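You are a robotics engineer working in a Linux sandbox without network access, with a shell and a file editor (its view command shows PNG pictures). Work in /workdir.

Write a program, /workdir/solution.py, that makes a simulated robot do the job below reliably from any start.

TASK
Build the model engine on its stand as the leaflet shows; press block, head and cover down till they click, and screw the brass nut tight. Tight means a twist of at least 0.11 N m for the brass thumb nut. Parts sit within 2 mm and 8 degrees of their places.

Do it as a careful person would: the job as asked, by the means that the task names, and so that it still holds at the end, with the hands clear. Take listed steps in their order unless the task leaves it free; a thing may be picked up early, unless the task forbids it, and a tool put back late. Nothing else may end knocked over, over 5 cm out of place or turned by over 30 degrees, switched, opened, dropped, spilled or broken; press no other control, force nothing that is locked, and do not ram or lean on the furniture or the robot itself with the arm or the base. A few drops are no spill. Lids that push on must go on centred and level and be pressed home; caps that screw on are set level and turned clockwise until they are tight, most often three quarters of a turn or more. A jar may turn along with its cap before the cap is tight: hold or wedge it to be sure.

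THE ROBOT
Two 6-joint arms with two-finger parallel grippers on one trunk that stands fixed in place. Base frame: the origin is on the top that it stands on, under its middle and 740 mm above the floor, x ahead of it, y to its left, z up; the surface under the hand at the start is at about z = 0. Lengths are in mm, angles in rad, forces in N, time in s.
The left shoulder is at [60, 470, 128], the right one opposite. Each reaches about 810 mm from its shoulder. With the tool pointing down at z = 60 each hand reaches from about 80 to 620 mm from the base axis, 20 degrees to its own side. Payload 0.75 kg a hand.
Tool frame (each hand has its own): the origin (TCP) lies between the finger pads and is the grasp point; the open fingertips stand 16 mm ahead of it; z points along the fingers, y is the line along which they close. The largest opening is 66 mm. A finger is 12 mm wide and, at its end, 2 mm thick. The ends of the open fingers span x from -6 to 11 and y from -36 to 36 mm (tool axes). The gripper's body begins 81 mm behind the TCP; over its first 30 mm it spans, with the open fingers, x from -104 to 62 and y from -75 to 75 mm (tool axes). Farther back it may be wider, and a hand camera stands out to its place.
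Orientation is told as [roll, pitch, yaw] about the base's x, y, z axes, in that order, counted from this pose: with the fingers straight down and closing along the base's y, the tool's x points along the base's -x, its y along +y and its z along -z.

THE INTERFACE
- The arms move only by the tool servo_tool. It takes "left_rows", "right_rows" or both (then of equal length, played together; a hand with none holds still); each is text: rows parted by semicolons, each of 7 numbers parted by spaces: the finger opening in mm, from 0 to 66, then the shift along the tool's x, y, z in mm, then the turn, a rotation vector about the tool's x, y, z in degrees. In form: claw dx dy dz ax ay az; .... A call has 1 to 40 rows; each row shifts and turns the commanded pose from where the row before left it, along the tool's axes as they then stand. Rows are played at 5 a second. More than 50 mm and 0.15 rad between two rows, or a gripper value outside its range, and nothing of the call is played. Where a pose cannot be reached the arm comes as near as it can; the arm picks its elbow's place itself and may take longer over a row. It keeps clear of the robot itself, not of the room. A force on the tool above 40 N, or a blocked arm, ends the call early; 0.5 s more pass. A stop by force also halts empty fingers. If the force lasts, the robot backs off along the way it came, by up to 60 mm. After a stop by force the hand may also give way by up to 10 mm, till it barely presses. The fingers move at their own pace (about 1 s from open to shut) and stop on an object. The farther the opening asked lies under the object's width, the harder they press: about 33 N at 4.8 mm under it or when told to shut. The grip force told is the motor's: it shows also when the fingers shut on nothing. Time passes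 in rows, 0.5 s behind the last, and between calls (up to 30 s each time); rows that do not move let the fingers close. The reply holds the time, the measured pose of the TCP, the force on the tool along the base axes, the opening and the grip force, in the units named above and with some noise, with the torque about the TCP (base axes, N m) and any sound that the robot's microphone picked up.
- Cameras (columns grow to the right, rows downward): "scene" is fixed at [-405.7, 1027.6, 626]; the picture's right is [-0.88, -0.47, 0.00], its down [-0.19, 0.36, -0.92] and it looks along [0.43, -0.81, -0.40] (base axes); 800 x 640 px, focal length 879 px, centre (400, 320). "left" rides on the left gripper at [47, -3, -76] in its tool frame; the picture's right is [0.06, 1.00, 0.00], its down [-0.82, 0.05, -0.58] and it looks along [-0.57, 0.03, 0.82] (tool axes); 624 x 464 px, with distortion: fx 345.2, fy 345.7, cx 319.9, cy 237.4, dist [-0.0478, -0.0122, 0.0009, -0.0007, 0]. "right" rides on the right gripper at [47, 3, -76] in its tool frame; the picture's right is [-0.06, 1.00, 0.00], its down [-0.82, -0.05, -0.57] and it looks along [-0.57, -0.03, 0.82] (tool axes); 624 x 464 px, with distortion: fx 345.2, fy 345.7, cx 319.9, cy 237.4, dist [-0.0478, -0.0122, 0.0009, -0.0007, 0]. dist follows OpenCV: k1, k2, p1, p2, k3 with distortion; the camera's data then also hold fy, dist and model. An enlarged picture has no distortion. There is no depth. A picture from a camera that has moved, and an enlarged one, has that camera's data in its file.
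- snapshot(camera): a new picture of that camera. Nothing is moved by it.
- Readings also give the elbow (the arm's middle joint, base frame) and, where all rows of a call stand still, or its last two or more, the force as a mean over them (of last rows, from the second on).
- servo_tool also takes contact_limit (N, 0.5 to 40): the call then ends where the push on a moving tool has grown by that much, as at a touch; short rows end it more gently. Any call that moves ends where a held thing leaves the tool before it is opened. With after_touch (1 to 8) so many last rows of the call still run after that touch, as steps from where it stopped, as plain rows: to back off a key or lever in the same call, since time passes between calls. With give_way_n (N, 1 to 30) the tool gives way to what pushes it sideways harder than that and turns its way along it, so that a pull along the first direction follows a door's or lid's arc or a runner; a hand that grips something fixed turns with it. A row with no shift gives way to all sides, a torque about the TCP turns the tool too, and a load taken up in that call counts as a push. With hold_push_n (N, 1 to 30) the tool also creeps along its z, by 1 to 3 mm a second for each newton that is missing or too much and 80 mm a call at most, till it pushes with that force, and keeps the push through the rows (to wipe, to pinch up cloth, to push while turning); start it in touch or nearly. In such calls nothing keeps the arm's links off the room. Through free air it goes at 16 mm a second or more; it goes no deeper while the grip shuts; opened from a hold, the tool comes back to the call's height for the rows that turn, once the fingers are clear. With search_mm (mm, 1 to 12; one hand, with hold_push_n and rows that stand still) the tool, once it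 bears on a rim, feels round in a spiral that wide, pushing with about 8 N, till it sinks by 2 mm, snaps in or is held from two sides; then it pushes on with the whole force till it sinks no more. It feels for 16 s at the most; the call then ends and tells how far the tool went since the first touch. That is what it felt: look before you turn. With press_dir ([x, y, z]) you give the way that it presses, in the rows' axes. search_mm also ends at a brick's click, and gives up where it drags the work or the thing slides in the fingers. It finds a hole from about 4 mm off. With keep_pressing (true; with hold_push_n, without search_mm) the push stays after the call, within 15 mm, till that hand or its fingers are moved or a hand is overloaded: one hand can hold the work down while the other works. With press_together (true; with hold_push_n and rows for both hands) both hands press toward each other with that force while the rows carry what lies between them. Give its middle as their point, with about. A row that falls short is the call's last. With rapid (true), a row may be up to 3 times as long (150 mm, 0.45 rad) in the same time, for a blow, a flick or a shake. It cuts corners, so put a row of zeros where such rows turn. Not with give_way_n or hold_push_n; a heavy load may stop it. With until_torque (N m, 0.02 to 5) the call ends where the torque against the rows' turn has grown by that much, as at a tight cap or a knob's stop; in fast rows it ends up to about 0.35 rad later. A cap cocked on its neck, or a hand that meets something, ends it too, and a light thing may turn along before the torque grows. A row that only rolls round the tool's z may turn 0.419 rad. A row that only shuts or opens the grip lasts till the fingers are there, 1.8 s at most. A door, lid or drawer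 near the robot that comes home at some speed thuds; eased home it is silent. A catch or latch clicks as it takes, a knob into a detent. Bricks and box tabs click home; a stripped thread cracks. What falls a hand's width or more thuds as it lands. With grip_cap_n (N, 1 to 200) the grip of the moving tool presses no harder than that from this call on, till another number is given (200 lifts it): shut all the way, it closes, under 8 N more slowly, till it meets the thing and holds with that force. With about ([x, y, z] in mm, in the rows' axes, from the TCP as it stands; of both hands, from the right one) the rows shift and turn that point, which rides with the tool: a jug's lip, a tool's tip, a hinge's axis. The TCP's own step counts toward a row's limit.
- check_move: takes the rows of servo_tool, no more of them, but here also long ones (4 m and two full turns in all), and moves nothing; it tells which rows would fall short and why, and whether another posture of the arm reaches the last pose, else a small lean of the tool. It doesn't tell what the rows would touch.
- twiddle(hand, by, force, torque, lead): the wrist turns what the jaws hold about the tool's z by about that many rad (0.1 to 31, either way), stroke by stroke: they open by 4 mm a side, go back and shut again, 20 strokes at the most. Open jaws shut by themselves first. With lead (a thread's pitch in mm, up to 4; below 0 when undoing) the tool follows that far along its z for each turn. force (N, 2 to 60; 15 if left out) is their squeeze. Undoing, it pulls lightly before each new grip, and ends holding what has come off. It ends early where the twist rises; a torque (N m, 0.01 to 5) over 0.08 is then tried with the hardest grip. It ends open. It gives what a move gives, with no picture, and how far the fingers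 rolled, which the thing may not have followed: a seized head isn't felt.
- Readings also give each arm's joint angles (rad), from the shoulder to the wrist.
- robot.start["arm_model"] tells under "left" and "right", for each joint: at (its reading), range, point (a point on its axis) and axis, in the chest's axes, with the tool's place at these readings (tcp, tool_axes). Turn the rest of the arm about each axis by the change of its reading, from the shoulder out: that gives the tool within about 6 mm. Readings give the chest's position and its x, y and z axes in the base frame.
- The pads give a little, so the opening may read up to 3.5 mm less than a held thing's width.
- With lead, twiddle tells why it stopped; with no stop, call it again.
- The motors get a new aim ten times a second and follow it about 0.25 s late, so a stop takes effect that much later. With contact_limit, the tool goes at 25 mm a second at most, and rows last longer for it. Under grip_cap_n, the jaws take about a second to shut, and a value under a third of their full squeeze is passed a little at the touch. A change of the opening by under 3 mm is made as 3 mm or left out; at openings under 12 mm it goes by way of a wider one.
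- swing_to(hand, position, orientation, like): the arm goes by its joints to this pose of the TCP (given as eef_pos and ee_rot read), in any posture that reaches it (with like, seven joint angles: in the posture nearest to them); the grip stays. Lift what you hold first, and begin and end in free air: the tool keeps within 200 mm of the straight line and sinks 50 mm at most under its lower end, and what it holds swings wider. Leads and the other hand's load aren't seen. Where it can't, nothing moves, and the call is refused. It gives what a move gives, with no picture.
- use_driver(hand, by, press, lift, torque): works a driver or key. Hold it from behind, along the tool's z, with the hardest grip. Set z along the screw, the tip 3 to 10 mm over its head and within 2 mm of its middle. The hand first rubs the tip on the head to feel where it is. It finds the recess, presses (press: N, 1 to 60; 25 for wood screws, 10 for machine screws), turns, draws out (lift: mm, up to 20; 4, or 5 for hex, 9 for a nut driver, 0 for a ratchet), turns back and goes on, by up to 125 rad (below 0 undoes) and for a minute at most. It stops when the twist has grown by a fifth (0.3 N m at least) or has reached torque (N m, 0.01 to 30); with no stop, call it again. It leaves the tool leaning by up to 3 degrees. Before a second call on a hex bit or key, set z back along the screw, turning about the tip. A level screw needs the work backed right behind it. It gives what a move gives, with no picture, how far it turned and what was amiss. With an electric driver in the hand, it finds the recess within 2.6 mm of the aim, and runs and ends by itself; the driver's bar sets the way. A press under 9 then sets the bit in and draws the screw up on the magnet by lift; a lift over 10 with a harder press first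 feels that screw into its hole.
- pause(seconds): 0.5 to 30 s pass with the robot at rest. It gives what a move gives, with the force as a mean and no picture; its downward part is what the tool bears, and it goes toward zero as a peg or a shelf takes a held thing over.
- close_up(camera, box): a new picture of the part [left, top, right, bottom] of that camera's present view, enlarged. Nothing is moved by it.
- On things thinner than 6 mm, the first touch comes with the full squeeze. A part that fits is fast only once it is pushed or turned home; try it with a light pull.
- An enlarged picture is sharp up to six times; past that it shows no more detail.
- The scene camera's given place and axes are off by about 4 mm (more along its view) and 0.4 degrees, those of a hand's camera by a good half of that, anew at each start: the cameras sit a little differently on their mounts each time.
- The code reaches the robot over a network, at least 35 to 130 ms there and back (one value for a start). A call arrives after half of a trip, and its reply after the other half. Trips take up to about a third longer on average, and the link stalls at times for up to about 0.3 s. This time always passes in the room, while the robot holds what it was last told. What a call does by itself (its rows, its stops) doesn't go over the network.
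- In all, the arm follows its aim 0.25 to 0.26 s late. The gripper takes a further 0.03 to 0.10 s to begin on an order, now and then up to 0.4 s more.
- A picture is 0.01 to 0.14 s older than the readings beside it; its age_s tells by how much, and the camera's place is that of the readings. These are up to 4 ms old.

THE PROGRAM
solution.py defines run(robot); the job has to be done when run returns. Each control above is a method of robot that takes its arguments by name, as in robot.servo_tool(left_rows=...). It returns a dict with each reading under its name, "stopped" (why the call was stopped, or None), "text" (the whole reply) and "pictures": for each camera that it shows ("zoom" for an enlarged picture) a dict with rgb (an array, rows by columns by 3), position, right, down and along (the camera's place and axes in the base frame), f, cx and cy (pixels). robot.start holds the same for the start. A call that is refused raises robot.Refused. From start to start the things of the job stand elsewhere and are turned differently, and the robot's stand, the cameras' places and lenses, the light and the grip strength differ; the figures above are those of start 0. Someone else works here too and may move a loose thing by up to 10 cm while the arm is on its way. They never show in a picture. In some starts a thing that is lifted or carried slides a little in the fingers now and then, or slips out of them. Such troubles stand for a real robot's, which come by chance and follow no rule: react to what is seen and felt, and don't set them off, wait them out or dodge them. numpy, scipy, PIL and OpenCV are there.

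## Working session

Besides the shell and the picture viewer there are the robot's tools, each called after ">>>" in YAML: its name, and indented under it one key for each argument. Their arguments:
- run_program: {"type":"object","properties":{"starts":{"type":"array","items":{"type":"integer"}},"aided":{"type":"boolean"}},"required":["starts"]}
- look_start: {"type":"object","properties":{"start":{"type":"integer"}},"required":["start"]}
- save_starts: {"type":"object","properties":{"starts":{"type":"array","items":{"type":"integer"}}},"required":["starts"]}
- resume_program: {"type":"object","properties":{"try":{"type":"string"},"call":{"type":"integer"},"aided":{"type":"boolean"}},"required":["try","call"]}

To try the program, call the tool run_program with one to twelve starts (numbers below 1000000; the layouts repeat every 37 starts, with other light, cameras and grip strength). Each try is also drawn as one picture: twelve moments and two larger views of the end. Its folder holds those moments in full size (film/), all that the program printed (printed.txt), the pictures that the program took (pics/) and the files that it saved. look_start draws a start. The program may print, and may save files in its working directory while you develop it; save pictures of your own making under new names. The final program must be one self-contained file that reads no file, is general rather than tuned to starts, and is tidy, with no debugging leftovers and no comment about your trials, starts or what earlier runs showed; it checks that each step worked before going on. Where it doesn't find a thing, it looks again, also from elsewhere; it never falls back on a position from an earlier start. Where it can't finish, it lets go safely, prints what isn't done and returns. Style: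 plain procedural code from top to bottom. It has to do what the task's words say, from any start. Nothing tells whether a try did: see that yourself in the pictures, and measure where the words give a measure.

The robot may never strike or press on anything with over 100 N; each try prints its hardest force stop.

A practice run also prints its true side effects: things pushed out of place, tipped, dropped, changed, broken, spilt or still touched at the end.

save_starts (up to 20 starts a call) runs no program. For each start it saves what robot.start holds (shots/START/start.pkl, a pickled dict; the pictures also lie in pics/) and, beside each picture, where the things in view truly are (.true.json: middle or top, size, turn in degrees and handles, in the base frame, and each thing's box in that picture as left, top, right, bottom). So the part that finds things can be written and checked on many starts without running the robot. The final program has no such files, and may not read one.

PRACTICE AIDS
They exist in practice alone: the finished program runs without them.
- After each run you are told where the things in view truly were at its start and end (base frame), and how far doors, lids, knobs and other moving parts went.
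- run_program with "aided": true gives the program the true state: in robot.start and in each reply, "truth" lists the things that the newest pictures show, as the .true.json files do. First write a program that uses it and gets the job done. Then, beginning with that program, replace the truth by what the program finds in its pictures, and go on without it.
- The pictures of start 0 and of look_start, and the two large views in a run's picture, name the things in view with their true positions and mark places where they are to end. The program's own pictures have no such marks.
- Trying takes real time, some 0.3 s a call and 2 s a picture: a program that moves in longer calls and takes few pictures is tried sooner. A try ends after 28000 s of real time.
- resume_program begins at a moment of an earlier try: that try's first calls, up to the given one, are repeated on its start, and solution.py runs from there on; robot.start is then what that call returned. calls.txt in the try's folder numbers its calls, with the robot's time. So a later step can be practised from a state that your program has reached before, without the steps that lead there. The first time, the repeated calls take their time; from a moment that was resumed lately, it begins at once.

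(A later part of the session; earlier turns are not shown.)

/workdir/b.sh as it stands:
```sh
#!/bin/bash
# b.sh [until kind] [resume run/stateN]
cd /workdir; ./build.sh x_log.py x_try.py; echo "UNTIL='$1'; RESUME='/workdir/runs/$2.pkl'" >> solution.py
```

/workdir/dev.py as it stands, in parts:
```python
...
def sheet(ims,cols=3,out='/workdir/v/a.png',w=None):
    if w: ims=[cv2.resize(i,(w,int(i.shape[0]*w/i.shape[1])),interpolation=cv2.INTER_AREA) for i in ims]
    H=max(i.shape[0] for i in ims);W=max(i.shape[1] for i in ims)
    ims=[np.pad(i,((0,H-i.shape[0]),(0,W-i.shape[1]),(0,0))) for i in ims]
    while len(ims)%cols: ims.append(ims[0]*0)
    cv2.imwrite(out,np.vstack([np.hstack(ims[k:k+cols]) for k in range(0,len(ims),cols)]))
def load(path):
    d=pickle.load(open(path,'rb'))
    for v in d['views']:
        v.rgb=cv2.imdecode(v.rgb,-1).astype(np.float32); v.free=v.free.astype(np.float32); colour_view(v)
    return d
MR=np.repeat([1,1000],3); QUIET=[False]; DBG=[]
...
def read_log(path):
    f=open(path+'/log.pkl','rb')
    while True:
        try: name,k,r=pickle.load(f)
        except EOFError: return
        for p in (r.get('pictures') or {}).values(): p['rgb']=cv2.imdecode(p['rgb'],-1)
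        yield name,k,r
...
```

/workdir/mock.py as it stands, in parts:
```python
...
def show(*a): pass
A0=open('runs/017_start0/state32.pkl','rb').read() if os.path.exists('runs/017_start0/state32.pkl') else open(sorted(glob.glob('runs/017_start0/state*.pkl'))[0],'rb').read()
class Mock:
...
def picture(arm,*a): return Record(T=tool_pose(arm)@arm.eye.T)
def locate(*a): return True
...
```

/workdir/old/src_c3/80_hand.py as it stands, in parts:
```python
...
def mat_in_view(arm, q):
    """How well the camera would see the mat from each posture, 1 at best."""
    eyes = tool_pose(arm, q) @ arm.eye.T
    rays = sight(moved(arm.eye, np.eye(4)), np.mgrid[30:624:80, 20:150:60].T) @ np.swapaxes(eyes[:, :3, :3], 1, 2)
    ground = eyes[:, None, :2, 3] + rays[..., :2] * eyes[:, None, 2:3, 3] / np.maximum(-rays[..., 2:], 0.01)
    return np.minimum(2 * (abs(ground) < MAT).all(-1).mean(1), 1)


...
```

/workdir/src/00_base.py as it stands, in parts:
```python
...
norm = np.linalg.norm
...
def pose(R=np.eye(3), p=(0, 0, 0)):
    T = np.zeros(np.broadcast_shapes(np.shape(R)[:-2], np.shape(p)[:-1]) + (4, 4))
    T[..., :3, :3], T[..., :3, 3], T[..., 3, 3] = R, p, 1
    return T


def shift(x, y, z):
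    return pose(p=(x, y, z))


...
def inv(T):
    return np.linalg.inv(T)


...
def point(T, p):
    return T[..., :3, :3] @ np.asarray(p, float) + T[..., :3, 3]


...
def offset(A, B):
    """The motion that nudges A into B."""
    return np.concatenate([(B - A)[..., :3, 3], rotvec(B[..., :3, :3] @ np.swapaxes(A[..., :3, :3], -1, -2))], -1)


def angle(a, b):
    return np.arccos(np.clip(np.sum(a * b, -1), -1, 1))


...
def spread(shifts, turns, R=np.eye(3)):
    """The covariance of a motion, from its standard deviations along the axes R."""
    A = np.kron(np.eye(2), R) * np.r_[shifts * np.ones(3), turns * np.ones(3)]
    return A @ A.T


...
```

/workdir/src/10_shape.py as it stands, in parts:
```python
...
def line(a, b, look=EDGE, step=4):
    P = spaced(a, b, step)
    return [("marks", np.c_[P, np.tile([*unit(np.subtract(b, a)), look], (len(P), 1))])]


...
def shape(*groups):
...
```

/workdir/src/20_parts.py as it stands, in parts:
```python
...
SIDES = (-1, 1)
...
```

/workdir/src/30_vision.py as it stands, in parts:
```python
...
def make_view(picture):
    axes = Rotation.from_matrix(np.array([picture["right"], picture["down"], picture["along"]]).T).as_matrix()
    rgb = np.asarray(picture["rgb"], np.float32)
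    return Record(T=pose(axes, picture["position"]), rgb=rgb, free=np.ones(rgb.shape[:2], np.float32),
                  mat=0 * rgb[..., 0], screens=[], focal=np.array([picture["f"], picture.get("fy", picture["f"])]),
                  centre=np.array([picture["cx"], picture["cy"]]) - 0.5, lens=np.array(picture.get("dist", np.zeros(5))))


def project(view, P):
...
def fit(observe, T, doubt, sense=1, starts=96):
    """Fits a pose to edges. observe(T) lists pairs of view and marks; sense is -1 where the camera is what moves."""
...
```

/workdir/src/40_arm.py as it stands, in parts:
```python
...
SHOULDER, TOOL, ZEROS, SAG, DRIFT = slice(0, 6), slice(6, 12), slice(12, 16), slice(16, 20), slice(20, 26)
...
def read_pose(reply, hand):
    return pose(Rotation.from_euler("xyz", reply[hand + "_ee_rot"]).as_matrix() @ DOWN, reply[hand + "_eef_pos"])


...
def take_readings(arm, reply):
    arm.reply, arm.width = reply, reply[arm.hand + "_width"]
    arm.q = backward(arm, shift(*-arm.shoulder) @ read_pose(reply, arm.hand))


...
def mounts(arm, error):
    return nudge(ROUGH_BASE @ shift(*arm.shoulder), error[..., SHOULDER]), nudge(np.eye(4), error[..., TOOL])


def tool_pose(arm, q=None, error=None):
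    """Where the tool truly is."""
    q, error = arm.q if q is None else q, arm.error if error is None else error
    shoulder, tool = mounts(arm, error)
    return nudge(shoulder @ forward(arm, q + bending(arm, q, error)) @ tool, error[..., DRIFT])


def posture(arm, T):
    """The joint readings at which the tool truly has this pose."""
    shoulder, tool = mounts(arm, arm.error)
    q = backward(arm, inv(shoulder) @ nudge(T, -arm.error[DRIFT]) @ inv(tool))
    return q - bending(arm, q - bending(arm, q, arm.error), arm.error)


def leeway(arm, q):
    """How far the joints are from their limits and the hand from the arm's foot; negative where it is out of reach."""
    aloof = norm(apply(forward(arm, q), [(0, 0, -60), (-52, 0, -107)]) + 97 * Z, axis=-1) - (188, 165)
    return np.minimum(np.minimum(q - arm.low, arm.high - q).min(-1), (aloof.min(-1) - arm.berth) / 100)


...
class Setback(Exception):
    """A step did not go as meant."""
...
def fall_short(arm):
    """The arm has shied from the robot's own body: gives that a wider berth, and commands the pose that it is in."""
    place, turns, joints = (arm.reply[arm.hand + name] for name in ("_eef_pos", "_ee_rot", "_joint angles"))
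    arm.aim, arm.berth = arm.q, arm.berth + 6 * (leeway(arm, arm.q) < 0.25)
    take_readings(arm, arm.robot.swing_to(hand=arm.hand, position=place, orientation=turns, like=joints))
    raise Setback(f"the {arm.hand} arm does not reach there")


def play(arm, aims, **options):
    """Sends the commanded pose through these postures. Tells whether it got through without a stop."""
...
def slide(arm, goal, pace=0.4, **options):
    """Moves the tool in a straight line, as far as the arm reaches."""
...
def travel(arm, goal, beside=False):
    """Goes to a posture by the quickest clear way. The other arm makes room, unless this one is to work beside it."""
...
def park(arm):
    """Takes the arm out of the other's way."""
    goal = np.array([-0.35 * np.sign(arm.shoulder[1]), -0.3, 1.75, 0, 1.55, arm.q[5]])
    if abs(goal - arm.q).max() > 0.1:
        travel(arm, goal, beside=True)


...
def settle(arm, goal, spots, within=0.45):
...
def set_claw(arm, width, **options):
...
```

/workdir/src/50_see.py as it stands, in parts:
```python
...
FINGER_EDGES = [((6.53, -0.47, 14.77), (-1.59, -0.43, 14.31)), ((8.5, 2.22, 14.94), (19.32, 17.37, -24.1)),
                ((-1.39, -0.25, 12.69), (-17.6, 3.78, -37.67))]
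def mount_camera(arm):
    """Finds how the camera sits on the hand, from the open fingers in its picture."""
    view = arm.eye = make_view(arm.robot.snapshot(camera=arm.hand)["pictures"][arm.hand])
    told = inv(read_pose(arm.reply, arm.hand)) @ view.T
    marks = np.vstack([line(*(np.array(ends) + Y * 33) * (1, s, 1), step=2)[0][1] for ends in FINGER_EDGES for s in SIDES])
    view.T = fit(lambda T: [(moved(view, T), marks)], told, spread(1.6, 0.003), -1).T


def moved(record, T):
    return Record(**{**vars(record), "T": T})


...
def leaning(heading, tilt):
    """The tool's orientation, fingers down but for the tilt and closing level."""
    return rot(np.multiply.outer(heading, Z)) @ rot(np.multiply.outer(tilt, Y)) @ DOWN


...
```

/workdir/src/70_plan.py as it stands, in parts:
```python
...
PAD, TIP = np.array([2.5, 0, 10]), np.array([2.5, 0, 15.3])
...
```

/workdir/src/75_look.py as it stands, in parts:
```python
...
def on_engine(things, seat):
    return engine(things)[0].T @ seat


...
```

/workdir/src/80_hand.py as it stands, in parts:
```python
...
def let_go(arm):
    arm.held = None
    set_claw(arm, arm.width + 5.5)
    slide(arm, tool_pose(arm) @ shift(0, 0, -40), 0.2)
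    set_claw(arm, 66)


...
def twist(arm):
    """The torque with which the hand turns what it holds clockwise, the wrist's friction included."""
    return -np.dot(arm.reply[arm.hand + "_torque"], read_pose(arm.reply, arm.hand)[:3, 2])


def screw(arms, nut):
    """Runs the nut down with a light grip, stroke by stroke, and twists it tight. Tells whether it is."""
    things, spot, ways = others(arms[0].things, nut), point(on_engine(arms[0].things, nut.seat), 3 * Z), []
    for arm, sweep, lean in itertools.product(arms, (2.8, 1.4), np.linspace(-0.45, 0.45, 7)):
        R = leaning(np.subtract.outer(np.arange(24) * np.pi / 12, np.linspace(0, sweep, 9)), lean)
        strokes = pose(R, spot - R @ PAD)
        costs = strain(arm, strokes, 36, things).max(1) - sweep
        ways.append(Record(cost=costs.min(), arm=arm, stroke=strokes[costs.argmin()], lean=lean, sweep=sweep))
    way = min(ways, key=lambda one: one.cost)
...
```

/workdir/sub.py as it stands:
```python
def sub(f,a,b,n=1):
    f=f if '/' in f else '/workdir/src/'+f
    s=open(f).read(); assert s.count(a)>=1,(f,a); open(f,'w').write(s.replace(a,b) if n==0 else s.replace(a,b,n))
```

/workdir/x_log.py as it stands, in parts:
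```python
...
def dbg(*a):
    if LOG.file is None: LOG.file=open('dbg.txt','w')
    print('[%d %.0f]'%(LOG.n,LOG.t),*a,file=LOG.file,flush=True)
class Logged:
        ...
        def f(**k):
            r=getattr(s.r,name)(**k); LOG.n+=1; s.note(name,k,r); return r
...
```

View /workdir/runs/022_start10/film.png

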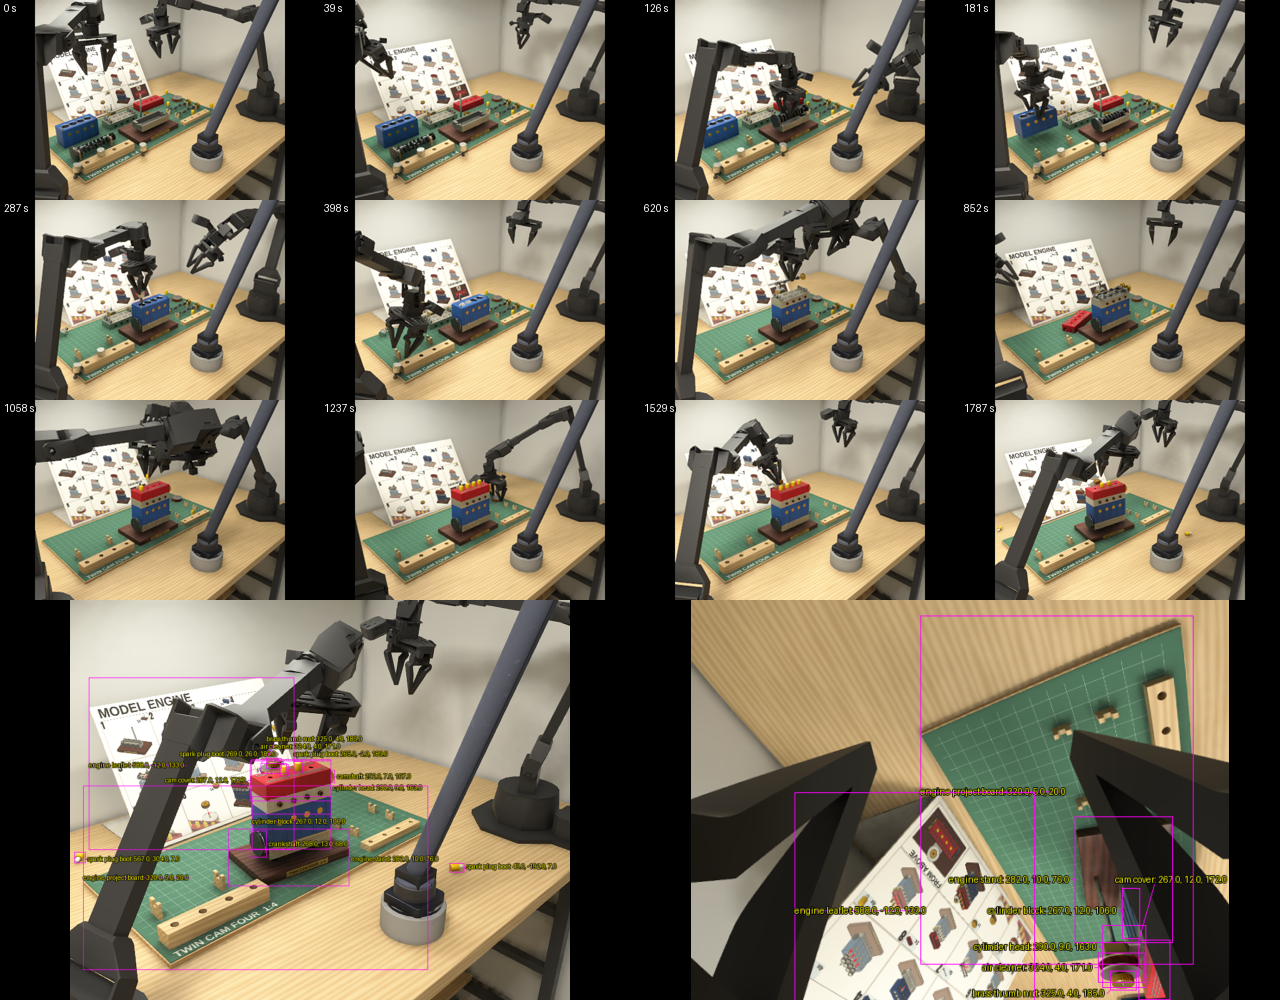

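```bash
cd /workdir
cat > t3.py <<'P'
exec(open('dev.py').read())
for d in sorted(glob.glob('runs/01[7-9]*')+glob.glob('runs/02*')):
    fs=sorted(glob.glob(d+'/state*.pkl'),key=lambda f:int(f.split('state')[1][:-4]))
    if not fs: continue
    A,_=pickle.load(open(fs[-1],'rb'))
    for a in A: print(fs[-1],a.hand,point(mounts(a,a.error)[1],PAD),a.error[TOOL]*MR,a.error[ZEROS]*1000)
log=list((n,k,r) for n,k,r in read_log('runs/022_start10') if not r.pop('pictures',None) or True)
for i in (1082,1090,1091,1092,1093,1094,1095,1096,1097):
    n,k,r=log[i-927]; print(i,n,str(k)[:150],r['text'][:420].replace('\n',' | '))
P
python t3.py
```

```text
runs/017_start0/state33.pkl left [2.96 0.16 9.81] [ 0.47 -0.02 -0.19  0.26 -0.32 74.14] [ 0.32  0.96 38.65 -8.88]
runs/017_start0/state33.pkl right [2.32 0.05 9.38] [ -0.22   0.14  -0.61   1.25   3.94 -28.14] [ 10.56  -4.73 -15.72  -5.64]
runs/017_start3/state32.pkl left [ 2.41 -0.47 10.54] [ -0.07  -0.42   0.53  -1.46  -1.43 -26.14] [ 6.87  2.4  32.33  8.89]
runs/017_start3/state32.pkl right [ 2.14 -0.1  10.65] [-0.38 -0.17  0.65 -2.3   1.8  15.71] [-3.9  -8.76 27.13 -7.45]
runs/018_start0/state177.pkl left [2.43 0.22 9.72] [-0.07  0.03 -0.28 -0.64  0.24 74.5 ] [  1.48   0.62  38.81 -11.45]
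runs/018_start0/state177.pkl right [2.25 0.05 9.44] [ -0.27   0.11  -0.55  -1.13   1.96 -27.43] [  2.72   2.6  -16.84  -2.51]
runs/018_start3/state219.pkl left [ 2.45 -0.28 10.09] [ -0.04  -0.24   0.09  -1.96  -1.59 -24.88] [ 3.89  7.22 32.21  7.93]
runs/018_start3/state219.pkl right [2.33 0.67 8.73] [-0.19  0.6  -1.27 -2.66  1.89 17.07] [-3.08 -7.26 26.74 -7.9 ]
runs/019_start10/state533.pkl left [ 2.35 -0.23  9.86] [ -0.16  -0.11  -0.14   1.23   0.9  -42.66] [-9.94  2.22 34.04 45.75]
runs/019_start10/state533.pkl right [ 2.3  -0.09 11.04] [ -0.23  -0.     1.04  -0.77   2.59 -39.38] [  3.53  -6.9  -49.6   38.29]
runs/019_start4/state1049.pkl left [ 2.38 -0.07  9.7 ] [-0.11 -0.06 -0.3   0.78 -0.53 -1.04] [ -1.95   6.51 -48.63  39.93]
runs/019_start4/state1049.pkl right [ 7.67 -2.07  9.57] [ 5.15 -2.25 -0.42 -0.94  3.03 68.22] [  6.26  -3.99   1.48 -18.09]
runs/020_start10/state1149.pkl left [ 2.96 -0.03 11.96] [  0.44   0.09   1.96   1.01   2.3  -43.57] [-14.21   3.76  34.53  45.73]
runs/020_start10/state1149.pkl right [ 2.44 -0.03 10.28] [ -0.09   0.07   0.29  -0.07   2.99 -40.07] [ -2.53  -4.08 -50.15  38.32]
runs/020_start4/state1122.pkl left [ 2.39 -0.09  9.74] [-0.1  -0.08 -0.26  1.2  -0.34 -0.92] [  0.44   5.15 -49.01  39.73]
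runs/020_start4/state1122.pkl right [ 7.6  -2.13  9.62] [ 5.08 -2.3  -0.37 -0.23  3.06 68.12] [  7.42  -3.26   1.66 -19.65]
runs/022_start10/state1169.pkl left [ 2.94  0.   12.08] [  0.42   0.12   2.08   1.41   2.04 -43.61] [-13.16   2.89  34.37  45.99]
runs/022_start10/state1169.pkl right [ 2.35 -0.02 10.32] [ -0.17   0.08   0.32  -0.     2.45 -39.77] [ -1.76  -4.44 -50.65  38.07]
1082 servo_tool {'left_rows': '0.0000 -3.6724 1.3436 -8.4013 1.0115 -0.0082 -0.4041; 0.0000 -0.3524 -0.1991 -0.1936 1.4371 0.0715 3.0556; 0.0000 -0.2404 0.0769 -0.346 t: 1700.5 | left_eef_pos: [314.5, 2.0, 201.6] | left_ee_rot: [0.073, -0.473, -2.552] | left_ft_force: [-8.6, 11.9, 0.0] | left_torque: [-0.14, -0.27, 0.22] | left_width: 24.7 | left_grip_force: 7.9 | left_joint angles: [0.901, 0.607, 0.0, 0.834, 0.476, 1.648, -1.583] | left_elbow: [197.0, 298.1, 340.0] | right_eef_pos: [334.4, -370.8, 276.6] | right_ee_rot: [-0.099, -0.12, 1.127] | right_ft_force: [0.1, -0.4, 0.3] | right_torque: [0.01, 0.0
1090 servo_tool {'left_rows': '0.0000 0.0000 0.0000 -0.0000 -0.0000 -0.0000 -0.0000; 0.0000 0.0000 0.0000 -0.0000 -0.0000 -0.0000 -0.0000', 'grip_cap_n': 8} t: 1712.7 | left_eef_pos: [295.8, -5.8, 196.0] | left_ee_rot: [-0.017, -0.435, 0.218] | left_ft_force: [-3.0, 11.2, 0.0] | left_mean force: [-2.71, 12.15, 0.12] | left_torque: [-0.25, -0.01, -0.09] | left_width: 24.7 | left_grip_force: 8.8 | left_joint angles: [1.269, 0.586, 0.0, 0.878, -0.431, 1.614, 1.449] | left_elbow: [124.1, 263.9, 345.0] | right_eef_pos: [334.4, -370.8, 276.6] | right_ee_rot: [-0.099, -0.12, 1.127] | right_ft_force: [
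1091 servo_tool {'left_rows': '0.0000 -4.6840 0.9749 -7.9749 0.8508 -0.0277 -0.3903; 0.0000 -0.3513 -0.1563 -0.1454 1.4525 0.0869 3.0486; 0.0000 -0.2110 0.1744 -0.269 t: 1720.0 | left_eef_pos: [297.8, -1.0, 205.2] | left_ee_rot: [-0.012, -0.485, -0.974] | left_ft_force: [2.2, -5.1, 2.4] | left_torque: [0.21, 0.17, 0.01] | left_width: 0.0 | left_grip_force: 25.8 | left_joint angles: [1.126, 0.265, 0.0, 1.374, -0.068, 1.025, 0.169] | left_elbow: [119.0, 346.9, 402.0] | right_eef_pos: [334.4, -370.8, 276.6] | right_ee_rot: [-0.099, -0.12, 1.127] | right_ft_force: [0.6, -0.8, -0.1] | right_torque: [0.05, 0.0
1092 servo_tool {'left_rows': '36.0000 0.0000 -0.0000 -0.0000 -0.0000 0.0000 -0.0000; 36.0000 0.0000 -0.0000 -0.0000 -0.0000 0.0000 -0.0000'} t: 1721.5 | left_eef_pos: [291.2, -4.4, 208.0] | left_ee_rot: [-0.021, -0.488, -0.981] | left_ft_force: [-2.4, 0.1, 1.3] | left_mean force: [-1.77, 0.87, 0.93] | left_torque: [-0.24, -0.09, -0.02] | left_width: 35.8 | left_grip_force: 0.0 | left_joint angles: [1.136, 0.262, 0.0, 1.368, -0.061, 1.028, 0.169] | left_elbow: [117.0, 347.0, 401.9] | right_eef_pos: [334.4, -370.8, 276.6] | right_ee_rot: [-0.099, -0.12, 1.127] | right_ft_force: [-
1093 servo_tool {'left_rows': '36.0000 3.8366 -7.3400 4.9521 0.3572 0.9194 -0.4381; 36.0000 1.8554 3.0392 3.5453 -2.3520 0.2658 -4.1748; 36.0000 -4.9735 1.2885 -1.404 t: 1724.5 | left_eef_pos: [299.2, -5.3, 195.4] | left_ee_rot: [-0.021, -0.433, 0.22] | left_ft_force: [-4.3, 16.9, -5.5] | left_torque: [-0.24, -0.05, -0.15] | left_width: 36.0 | left_grip_force: 0.0 | left_joint angles: [1.26, 0.586, 0.0, 0.878, -0.428, 1.609, 1.443] | left_elbow: [125.9, 265.0, 344.7] | right_eef_pos: [334.4, -370.8, 276.6] | right_ee_rot: [-0.099, -0.12, 1.127] | right_ft_force: [-0.4, 0.2, -0.6] | right_torque: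 [-0.01, 
1094 servo_tool {'left_rows': '36.0000 -1.8805 0.2345 0.0777 0.0032 0.0568 -0.0634; 36.0000 2.5706 1.1473 -1.0937 -0.4088 -0.0485 0.2051'} t: 1725.5 | left_eef_pos: [299.1, -4.6, 195.7] | left_ee_rot: [-0.012, -0.434, 0.222] | left_ft_force: [-3.6, 16.3, -6.1] | left_torque: [-0.27, 0.0, -0.12] | left_width: 35.8 | left_grip_force: 0.1 | left_joint angles: [1.262, 0.592, 0.0, 0.869, -0.431, 1.621, 1.443] | left_elbow: [126.0, 264.1, 343.9] | right_eef_pos: [334.4, -370.8, 276.6] | right_ee_rot: [-0.099, -0.12, 1.127] | right_ft_force: [-0.3, 0.0, -0.9] | right_torque: [0.0, 0.
1095 servo_tool {'left_rows': '36.0000 -1.9281 -0.0622 -1.1816 0.1012 -0.0132 0.0877; 36.0000 2.8436 0.5058 -0.8590 -0.2262 0.0458 0.3719'} t: 1726.4 | left_eef_pos: [299.1, -4.7, 195.7] | left_ee_rot: [-0.011, -0.434, 0.222] | left_ft_force: [0.0, 2.8, -0.5] | left_torque: [-0.04, 0.02, -0.05] | left_width: 35.8 | left_grip_force: 0.1 | left_joint angles: [1.262, 0.593, 0.0, 0.864, -0.431, 1.627, 1.443] | left_elbow: [126.0, 262.8, 343.1] | right_eef_pos: [334.5, -370.8, 276.6] | right_ee_rot: [-0.099, -0.12, 1.127] | right_ft_force: [-0.3, -0.6, 0.4] | right_torque: [0.02, 0.
1096 servo_tool {'left_rows': '36.0000 -1.0117 -0.1329 -0.1099 0.0754 -0.0127 -0.1264; 36.0000 2.4437 0.5034 -0.7348 -0.2140 0.0410 0.3386'} t: 1727.5 | left_eef_pos: [298.6, -3.8, 196.1] | left_ee_rot: [-0.004, -0.433, 0.215] | left_ft_force: [2.5, 0.3, 0.9] | left_torque: [0.01, -0.01, -0.03] | left_width: 36.0 | left_grip_force: 0.1 | left_joint angles: [1.262, 0.595, 0.0, 0.862, -0.431, 1.632, 1.436] | left_elbow: [126.0, 262.8, 343.1] | right_eef_pos: [334.5, -370.8, 276.6] | right_ee_rot: [-0.099, -0.12, 1.127] | right_ft_force: [0.0, -0.3, 0.4] | right_torque: [0.0, -0.03
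1097 servo_tool {'left_rows': '36.0000 -0.8052 0.1804 0.2904 -0.0274 -0.0013 -0.3028; 36.0000 2.4854 -0.2437 -0.3659 -0.0087 0.0117 0.0569'} t: 1728.5 | left_eef_pos: [298.6, -3.8, 196.1] | left_ee_rot: [-0.004, -0.434, 0.215] | left_ft_force: [2.1, 2.3, 0.3] | left_torque: [-0.08, 0.02, -0.1] | left_width: 36.0 | left_grip_force: 0.1 | left_joint angles: [1.262, 0.595, 0.0, 0.862, -0.431, 1.632, 1.436] | left_elbow: [126.0, 262.8, 343.1] | right_eef_pos: [334.4, -370.8, 276.6] | right_ee_rot: [-0.099, -0.12, 1.127] | right_ft_force: [0.4, -0.2, 0.3] | right_torque: [-0.01, -0.0
```

```bash
cd /workdir && cat > t3.py <<'P'
exec(open('dev.py').read())
marks = np.vstack([line(*(np.array(ends) + Y * 33) * (1, s, 1), step=2)[0][1] for ends in FINGER_EDGES for s in SIDES])
ims=[];R=[]
for i in range(40):
    st=pickle.load(open(f'shots/{i}/start.pkl','rb')); out=''
    for h in ('left','right'):
        view=make_view(st['pictures'][h]); told=inv(read_pose(st,h))@view.T
        a=fit(lambda T:[(moved(view,T),marks)],told,spread(1.6,0.003),-1)
        b=fit(lambda T:[(moved(view,T),marks)],told,spread(3.5,0.004),-1,600)
        out+='%s %.2f %s | '%(offset(told,a.T)[:3].round(1),a.share,'' if norm(offset(a.T,b.T)[:3])<.5 else '<<%s %.2f>>'%(offset(told,b.T)[:3].round(1),b.share))
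        R.append(offset(told,b.T)[:3]@told[:3,:3])
        if i==4:
            im=view.rgb.astype(np.uint8)[:,:,::-1].copy()
            for T,c in((told,(255,255,0)),(a.T,(255,0,255)),(b.T,(0,255,255))):
                for p in project(moved(view,T),marks[:,:3]): cv2.circle(im,tuple(p.round().astype(int).tolist()),1,c,-1)
            ims.append(im)
    print(i,out)
print(np.std(R,0),np.mean(R,0)); sheet(ims,2)
P
python t3.py
```

```text
0 [-0.7 -0.7  1.2] 0.69  | [-1.   0.5  0.1] 0.69  | 
1 [-1.2 -1.3 -0.8] 0.68  | [-2.6  2.9  3.2] 0.69  | 
2 [-0.9  0.1  0.4] 0.74  | [ 0.3 -1.1 -0.3] 0.65  | 
3 [ 1.1  0.1 -1. ] 0.66  | [-1.7  0.7  0.1] 0.71  | 
4 [ 0.7 -0.2  1.7] 0.72  | [-3.9 -1.6  0.9] 0.50 <<[ 1.2 -4.6  0.6] 0.71>> | 
5 [-1.1  0.5  0.5] 0.70  | [0.3 0.3 1.3] 0.69  | 
6 [ 2.4 -0.3  0.6] 0.71  | [-1.  -1.9  1.5] 0.67  | 
7 [-3.3 -0.3  0.5] 0.72  | [ 2.1  2.2 -3. ] 0.74  | 
8 [-1.5 -0.3  0.5] 0.62  | [-2.   0.6  0.2] 0.70  | 
9 [ 3.1 -0.4  0.6] 0.70  | [0.4 1.2 1.5] 0.70  | 
10 [-1.5  1.5  1.9] 0.64 <<[-1.   1.4  4.8] 0.71>> | [-2.5 -1.8  1.3] 0.70  | 
11 [ 1.1 -1.2 -1.3] 0.67  | [-0.5 -1.7 -0.6] 0.60 <<[ 3.5  1.2 -5.6] 0.71>> | 
12 [ 1.3 -1.6  1.4] 0.67  | [-4.1 -1.3  2.2] 0.68  | 
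13 [ 1.4 -0.6 -0. ] 0.70  | [ 1.8  2.1 -0.8] 0.71  | 
14 [ 0.7 -0.5  1.3] 0.69  | [-1.2  3.  -1. ] 0.45 <<[-2.3  3.7  2.2] 0.69>> | 
15 [-0.7  0.7 -1.1] 0.68  | [ 0.4  1.5 -1.3] 0.71  | 
16 [-1.5 -1.2 -1.2] 0.69  | [-1.   2.8 -1.2] 0.66  | 
17 [ 1.1 -0.6  0.2] 0.67 <<[ 1.2 -0.2  0.6] 0.66>> | [0.3 0.8 3.5] 0.71 <<[0.2 1.2 3.3] 0.70>> | 
18 [ 2.9  0.  -4.3] 0.69  | [-1.6 -1.4  0.8] 0.69  | 
19 [-0.3  1.6 -1.9] 0.69  | [-0.1 -0.5  1.7] 0.70  | 
20 [-1.7 -0.9  3.1] 0.69  | [-0.9  2.7  2.7] 0.59 <<[-0.7  2.6  3.9] 0.71>> | 
21 [-1.   1.6  1.2] 0.63  | [ 2.4 -0.5 -4.2] 0.72  | 
22 [ 0.1  2.4 -0.1] 0.65 <<[0.2 2.2 0.6] 0.69>> | [-1.   0.6  0.2] 0.49 <<[-3.7 -1.2  5. ] 0.67>> | 
23 [-0.7  1.7 -1.7] 0.72  | [-0.7 -3.8 -2.1] 0.67  | 
24 [ 0.   1.2 -3.6] 0.67  | [ 2.3 -1.2  1.1] 0.70  | 
25 [-2.9  1.2 -1.7] 0.68  | [ 0.7 -1.   3.7] 0.69  | 
26 [-0.3  1.  -0.1] 0.69  | [-1.8 -0.   3.7] 0.67  | 
27 [ 1.7  1.4 -1.5] 0.71  | [0.5 0.5 3.1] 0.68  | 
28 [ 1.8  0.1 -0.6] 0.65  | [ 1.3 -0.1 -1.4] 0.71 <<[ 1.1 -0.4 -1.7] 0.70>> | 
29 [-0.5 -1.9  0.9] 0.70  | [ 2.5 -1.4 -0.3] 0.64  | 
30 [ 0.7 -1.7  2.5] 0.66  | [-0.5 -1.3  1. ] 0.66 <<[ -2.6  -1.9 -12.7] 0.63>> | 
31 [-1.3 -0.6 -0.4] 0.69  | [ 0.   0.3 -0.1] 0.50 <<[ 3.9  2.1 -5.7] 0.65>> | 
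32 [0.1 2.5 0.2] 0.74  | [-0.5 -0.7 -2.9] 0.76  | 
33 [-0.7 -1.8  0.5] 0.63  | [ 0.9  1.6 -2.4] 0.69  | 
34 [-0.5  2.8 -0.5] 0.69  | [-0.5 -1.7  1.4] 0.67  | 
35 [ 0.4 -1.9 -1.3] 0.71 <<[ 0.4 -1.3 -1.6] 0.71>> | [-0.7  0.4 -1.4] 0.43 <<[ 3.8  2.6 -2.1] 0.65>> | 
36 [ 3.1 -1.  -1.5] 0.66 <<[ 3.2 -0.6 -1.2] 0.65>> | [-0.6  0.3 -0.6] 0.67  | 
37 [ 0.4 -3.2  1.9] 0.69  | [0.4 0.1 1.3] 0.68  | 
38 [ 0.   2.4 -1.4] 0.61  | [0.4 2.9 1.3] 0.66  | 
39 [-2.1 -4.1 -2.2] 0.73  | [ 2.9 -0.2 -2. ] 0.63  | 
[1.68 1.77 2.58] [ 0.06  0.02 -0.09]
```

View /workdir/v/a.png

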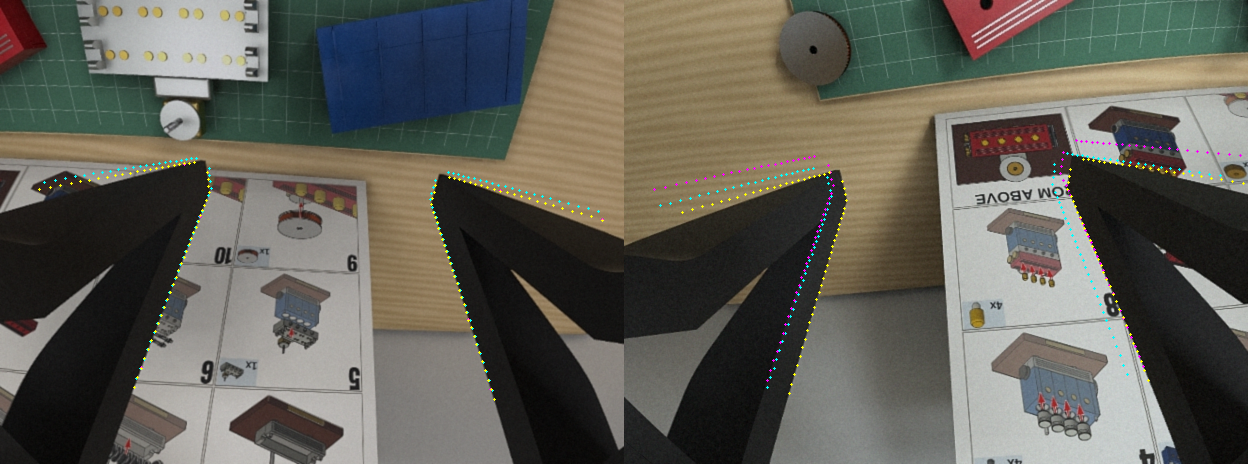

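```bash
cd /workdir && python - <<'P'
from sub import sub
sub('50_see.py','''    view.T = fit(lambda T: [(moved(view, T), marks)], told, spread(1.6, 0.003), -1).T
''','''    fits = [fit(lambda T: [(moved(view, T), marks)], told @ shift(*guess), spread(1.4, 0.003), -1)
            for guess in itertools.product((-3, 0, 3), (-3, 0, 3), (-4, 0, 4))]
    view.T = max(fits, key=lambda found: found.support - norm(offset(told, found.T)) ** 2 / 40).T
''')
P
cat > t3.py <<'P'
exec(open('dev.py').read())
for i in range(40):
    st=pickle.load(open(f'shots/{i}/start.pkl','rb')); out=''
    for h in ('left','right'):
        a=Record(robot=Record(snapshot=lambda camera:st),hand=h,reply=st); mount_camera(a)
        out+='%s '%offset(inv(read_pose(st,h))@make_view(st['pictures'][h]).T,a.eye.T)[:3].round(1)
    print(i,out)
print(st['arm_model']['left']['range'])
P
time python t3.py | paste - - 
```

```text
0 [-0.7 -0.6  1.1] [-1.   0.4  0.2] 	1 [-1.2 -1.4 -0.8] [-2.5  3.1  3.4] 
2 [-0.9  0.1  0.4] [ 0.1 -1.  -1.2] 	3 [ 1.   0.2 -1.1] [-1.8  0.5 -0.1] 
4 [ 0.7 -0.3  1.8] [ 1.2 -4.6  0.7] 	5 [-1.1  0.6  0.5] [0.3 0.3 1.4] 
6 [ 2.4 -0.2  0.6] [-1.  -1.9  1.6] 	7 [-3.3 -0.2  0.6] [ 2.1  2.2 -3. ] 
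8 [-1.8 -0.5 -0.1] [-1.8  0.8  0.6] 	9 [ 3.1 -0.3  0.5] [0.4 1.2 1.6] 
10 [-0.9  1.7  5. ] [-2.5 -1.8  1.3] 	11 [ 1.1 -1.4 -1.4] [ 3.6  1.2 -5.6] 
12 [ 1.1 -1.6  0.7] [-4.1 -1.3  2.2] 	13 [ 1.4 -0.6 -0.1] [ 1.8  2.1 -0.8] 
14 [ 0.7 -0.6  1.3] [-2.4  3.7  2.1] 	15 [-0.6  0.6 -1. ] [ 0.4  1.6 -1.3] 
16 [-1.5 -1.2 -1.3] [-1.   3.  -1.2] 	17 [ 1.1 -0.5  0.2] [0.1 1.3 2.9] 
18 [ 2.5  0.1 -5.1] [-1.6 -1.3  0.8] 	19 [-0.3  1.6 -1.9] [-0.  -0.5  1.7] 
20 [-1.7 -0.8  3. ] [-0.7  2.5  3.9] 	21 [-1.   1.5  1. ] [ 2.4 -0.3 -4.2] 
22 [0.2 2.3 0.5] [-3.7 -1.3  4.9] 	23 [-0.7  1.7 -1.7] [-0.7 -3.7 -2.1] 
24 [-0.1  1.1 -3.9] [ 2.4 -1.1  1.1] 	25 [-2.9  1.3 -1.8] [ 0.7 -1.   3.7] 
26 [-0.4  0.7 -0.4] [-1.8 -0.   3.7] 	27 [ 1.7  1.4 -1.5] [0.5 0.5 3. ] 
28 [ 1.6 -0.1 -0.8] [ 1.3 -0.1 -1.3] 	29 [-0.5 -1.8  0.9] [ 2.5 -1.4 -0.2] 
30 [ 0.7 -1.9  2.2] [-0.5 -1.3  1. ] 	31 [-1.4 -0.7 -0.4] [ 3.6  2.9 -6.6] 
32 [0.1 2.6 0.1] [-0.5 -0.7 -2.9] 	33 [-0.7 -1.8  0.6] [ 0.9  1.6 -2.4] 
34 [-0.5  2.8 -0.5] [-0.5 -1.8  1.4] 	35 [ 0.4 -1.6 -1.5] [ 3.7  2.5 -2.4] 
36 [ 3.1 -1.  -1.5] [-0.6 -0.2 -0.9] 	37 [ 0.4 -3.2  2. ] [ 0.3 -0.1  1.1] 
38 [-0.1  2.3 -2.1] [0.4 2.9 1.3] 	39 [-2.1 -4.1 -2.2] [ 2.9 -0.2 -2. ] 
[[-3.05433, 3.05433], [-1.81514, 1.22173], [0.0, 0.0], [0.03491, 3.10669], [-3.05433, 3.05433], [-1.8326, 2.19911], [-3.05433, 3.05433]]	
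real	0m14.009s
user	0m14.066s
sys	0m0.124s
```

```bash
cd /workdir && python - <<'P'
s=open('src/80_hand.py').read()
i=s.index('def screw(')
s=s[:i]+'''def straddle(arms, spot):
    """Brings the open fingers of one hand round the nut, with the wrist's axis upright through the spot."""
    R = leaning(*np.meshgrid(np.arange(24) * np.pi / 12, (0, -0.06, 0.06, -0.12, 0.12))).reshape(-1, 3, 3)
    tools, costs = pose(R, spot - R @ Z * PAD[2]), []
    for arm in arms:
        q = posture(arm, shift(0, 0, 18) @ tools)
        cost = 30 * angle(R[:, :, 2], -Z) + abs(q[:, 5]) / 2 - mat_in_view(arm, q) - leeway(arm, q)
        costs.append(np.where(leeway(arm, q) > -0.02, cost, np.inf))
    if np.min(costs) == np.inf:
        raise Setback("the nut is out of reach")
    side, k = np.unravel_index(np.argmin(costs), np.shape(costs))
    arm, tool = arms[side], tools[k]
    dbg('SCREW', arm.hand, np.min(costs), tool[:3, 2], posture(arm, tool))
    travel(arm, posture(arm, shift(0, 0, 18) @ tool) + (0, -0.1, 0.08, 0, 0.02, 0))
    locate(arm, picture(arm))
    set_claw(arm, 36)
    for height, within in (18, 1.5), (0, 0.45):
        slide(arm, shift(0, 0, height) @ tool, 0.15)
        settle(arm, shift(0, 0, height) @ tool, [Z * PAD[2]], within)
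    return arm, tool


def screw(arms, nut):
    """Runs the nut down with a light grip, stroke by stroke, and twists it tight. Tells whether it is."""
    arm, tool = straddle(arms, point(on_engine(arms[0].things, nut.seat), 3 * Z))
    def state(tag):
        dbg(tag, 'w', arm.width, 'tw %.3f' % twist(arm), offset(tool, tool_pose(arm)) * MR, 'aim-q', (arm.aim - arm.q) * 1000, arm.reply.get('heard'))
    def truth():
        picture(arm); dbg([(t['name'], t['centre'], [v for k, v in t.items() if 'turn' in k or 'yaw' in k]) for t in LOG.robot.truth if 'nut' in t['name'] or 'stand' in t['name']])
    state('start'); truth()
    for by in 4, 14, 14, 14, 3:
        take_readings(arm, arm.robot.twiddle(hand=arm.hand, by=by, force=10, torque=0.15, lead=0.1))
        dbg('TEXT', {k: v for k, v in arm.reply.items() if not k.startswith(('left', 'right', 'chest')) and k not in ('text', 'truth')}, [l for l in arm.reply['text'].split('\\n') if not l.startswith(('left', 'right', 'chest'))])
        state('twiddled')
        arm.aim = np.r_[arm.aim[:5], arm.q[5]]
        set_claw(arm, 36); state('still'); truth()
    set_claw(arm, 0, grip_cap_n=200)
    for _ in range(14):
        play(arm, [arm.aim, arm.aim + [0, 0, 0, 0, 0, 0.006]])
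        state('tighten')
    truth()
    for _ in range(6):
        play(arm, [arm.aim, arm.aim + [0, 0, 0, 0, 0, 0.02]])
        state('tighten')
    truth()
    let_go(arm)
    travel(arm, arm.q + (0, -0.2, 0.1, 0, 0, 0)); state('before')
    try: fall_short(arm)
    except Setback: state('resync'); dbg(arm.reply['text'][-200:])
    set_claw(arm, 66); state('still')
    park(arm); state('parked')
    return True


'''
open('src/80_hand.py','w').write(s)
P
./b.sh '' 020_start10/state927; (for i in $(seq 60); do top -bn1 | head -12 | tail -6 | cut -c1-100; sleep 20; done > v/top.txt 2>&1 &)
```

```text
(no output)
```

>>> resume_program:
  try: "020_start10"
  call: 927
  aided: true

```text
start 10: the program ran to its end; ended at 1907 s after 221 calls; force stops 0; side effects: none; picture: runs/023_start10/film.png
truly, at the start (base frame, mm): crankshaft middle [285.0, 223.0, 34.0], turned -90.0 degrees; piston middle [212.0, 327.0, 23.0], turned -114.0 degrees; piston middle [212.0, 242.0, 36.0], turned -90.0 degrees; piston middle [162.0, 119.0, 23.0], turned -4.0 degrees; piston middle [455.0, 246.0, 22.0], turned -141.0 degrees; camshaft middle [258.0, -208.0, 25.0], turned -90.0 degrees; camshaft middle [308.0, -208.0, 25.0], turned -90.0 degrees; spark plug boot middle [353.0, -188.0, 23.0], turned -142.0 degrees; spark plug boot middle [474.0, -298.0, 13.0], turned 30.0 degrees; spark plug boot middle [225.0, -202.0, 23.0], turned -122.0 degrees; spark plug boot middle [212.0, -312.0, 23.0], turned 96.0 degrees; air cleaner middle [382.0, -275.0, 17.0], turned 169.0 degrees; cylinder block middle [390.0, 223.0, 48.0], turned -90.0 degrees; cylinder head middle [411.0, 45.0, 39.0], turned -90.0 degrees; cam cover middle [420.0, -135.0, 24.0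], turned -90.0 degrees; brass thumb nut middle [355.0, -68.0, 17.0], turned 9.0 degrees
truly, at the end (base frame, mm): crankshaft middle [248.0, 5.0, 68.0], turned -90.0 degrees; camshaft middle [234.0, -2.0, 167.0], turned -90.0 degrees; camshaft middle [261.0, -2.0, 167.0], turned -90.0 degrees; spark plug boot middle [248.0, 48.0, 189.0], turned 153.0 degrees; spark plug boot middle [241.0, -205.0, 17.0], turned 28.0 degrees; spark plug boot middle [107.0, -49.0, 7.0], turned 72.0 degrees; spark plug boot middle [228.0, 23.0, 193.0], turned 99.0 degrees; air cleaner middle [306.0, 6.0, 171.0], turned -48.0 degrees; cylinder block middle [248.0, 6.0, 106.0], turned -90.0 degrees; cylinder head middle [271.0, 6.0, 163.0], turned -90.0 degrees; cam cover middle [248.0, 6.0, 172.0], turned -90.0 degrees; brass thumb nut middle [306.0, 6.0, 189.0], turned -131.0 degrees; folded blue t-shirt middle [263.0, 707.0, 10.0], turned -91.0 degrees
```

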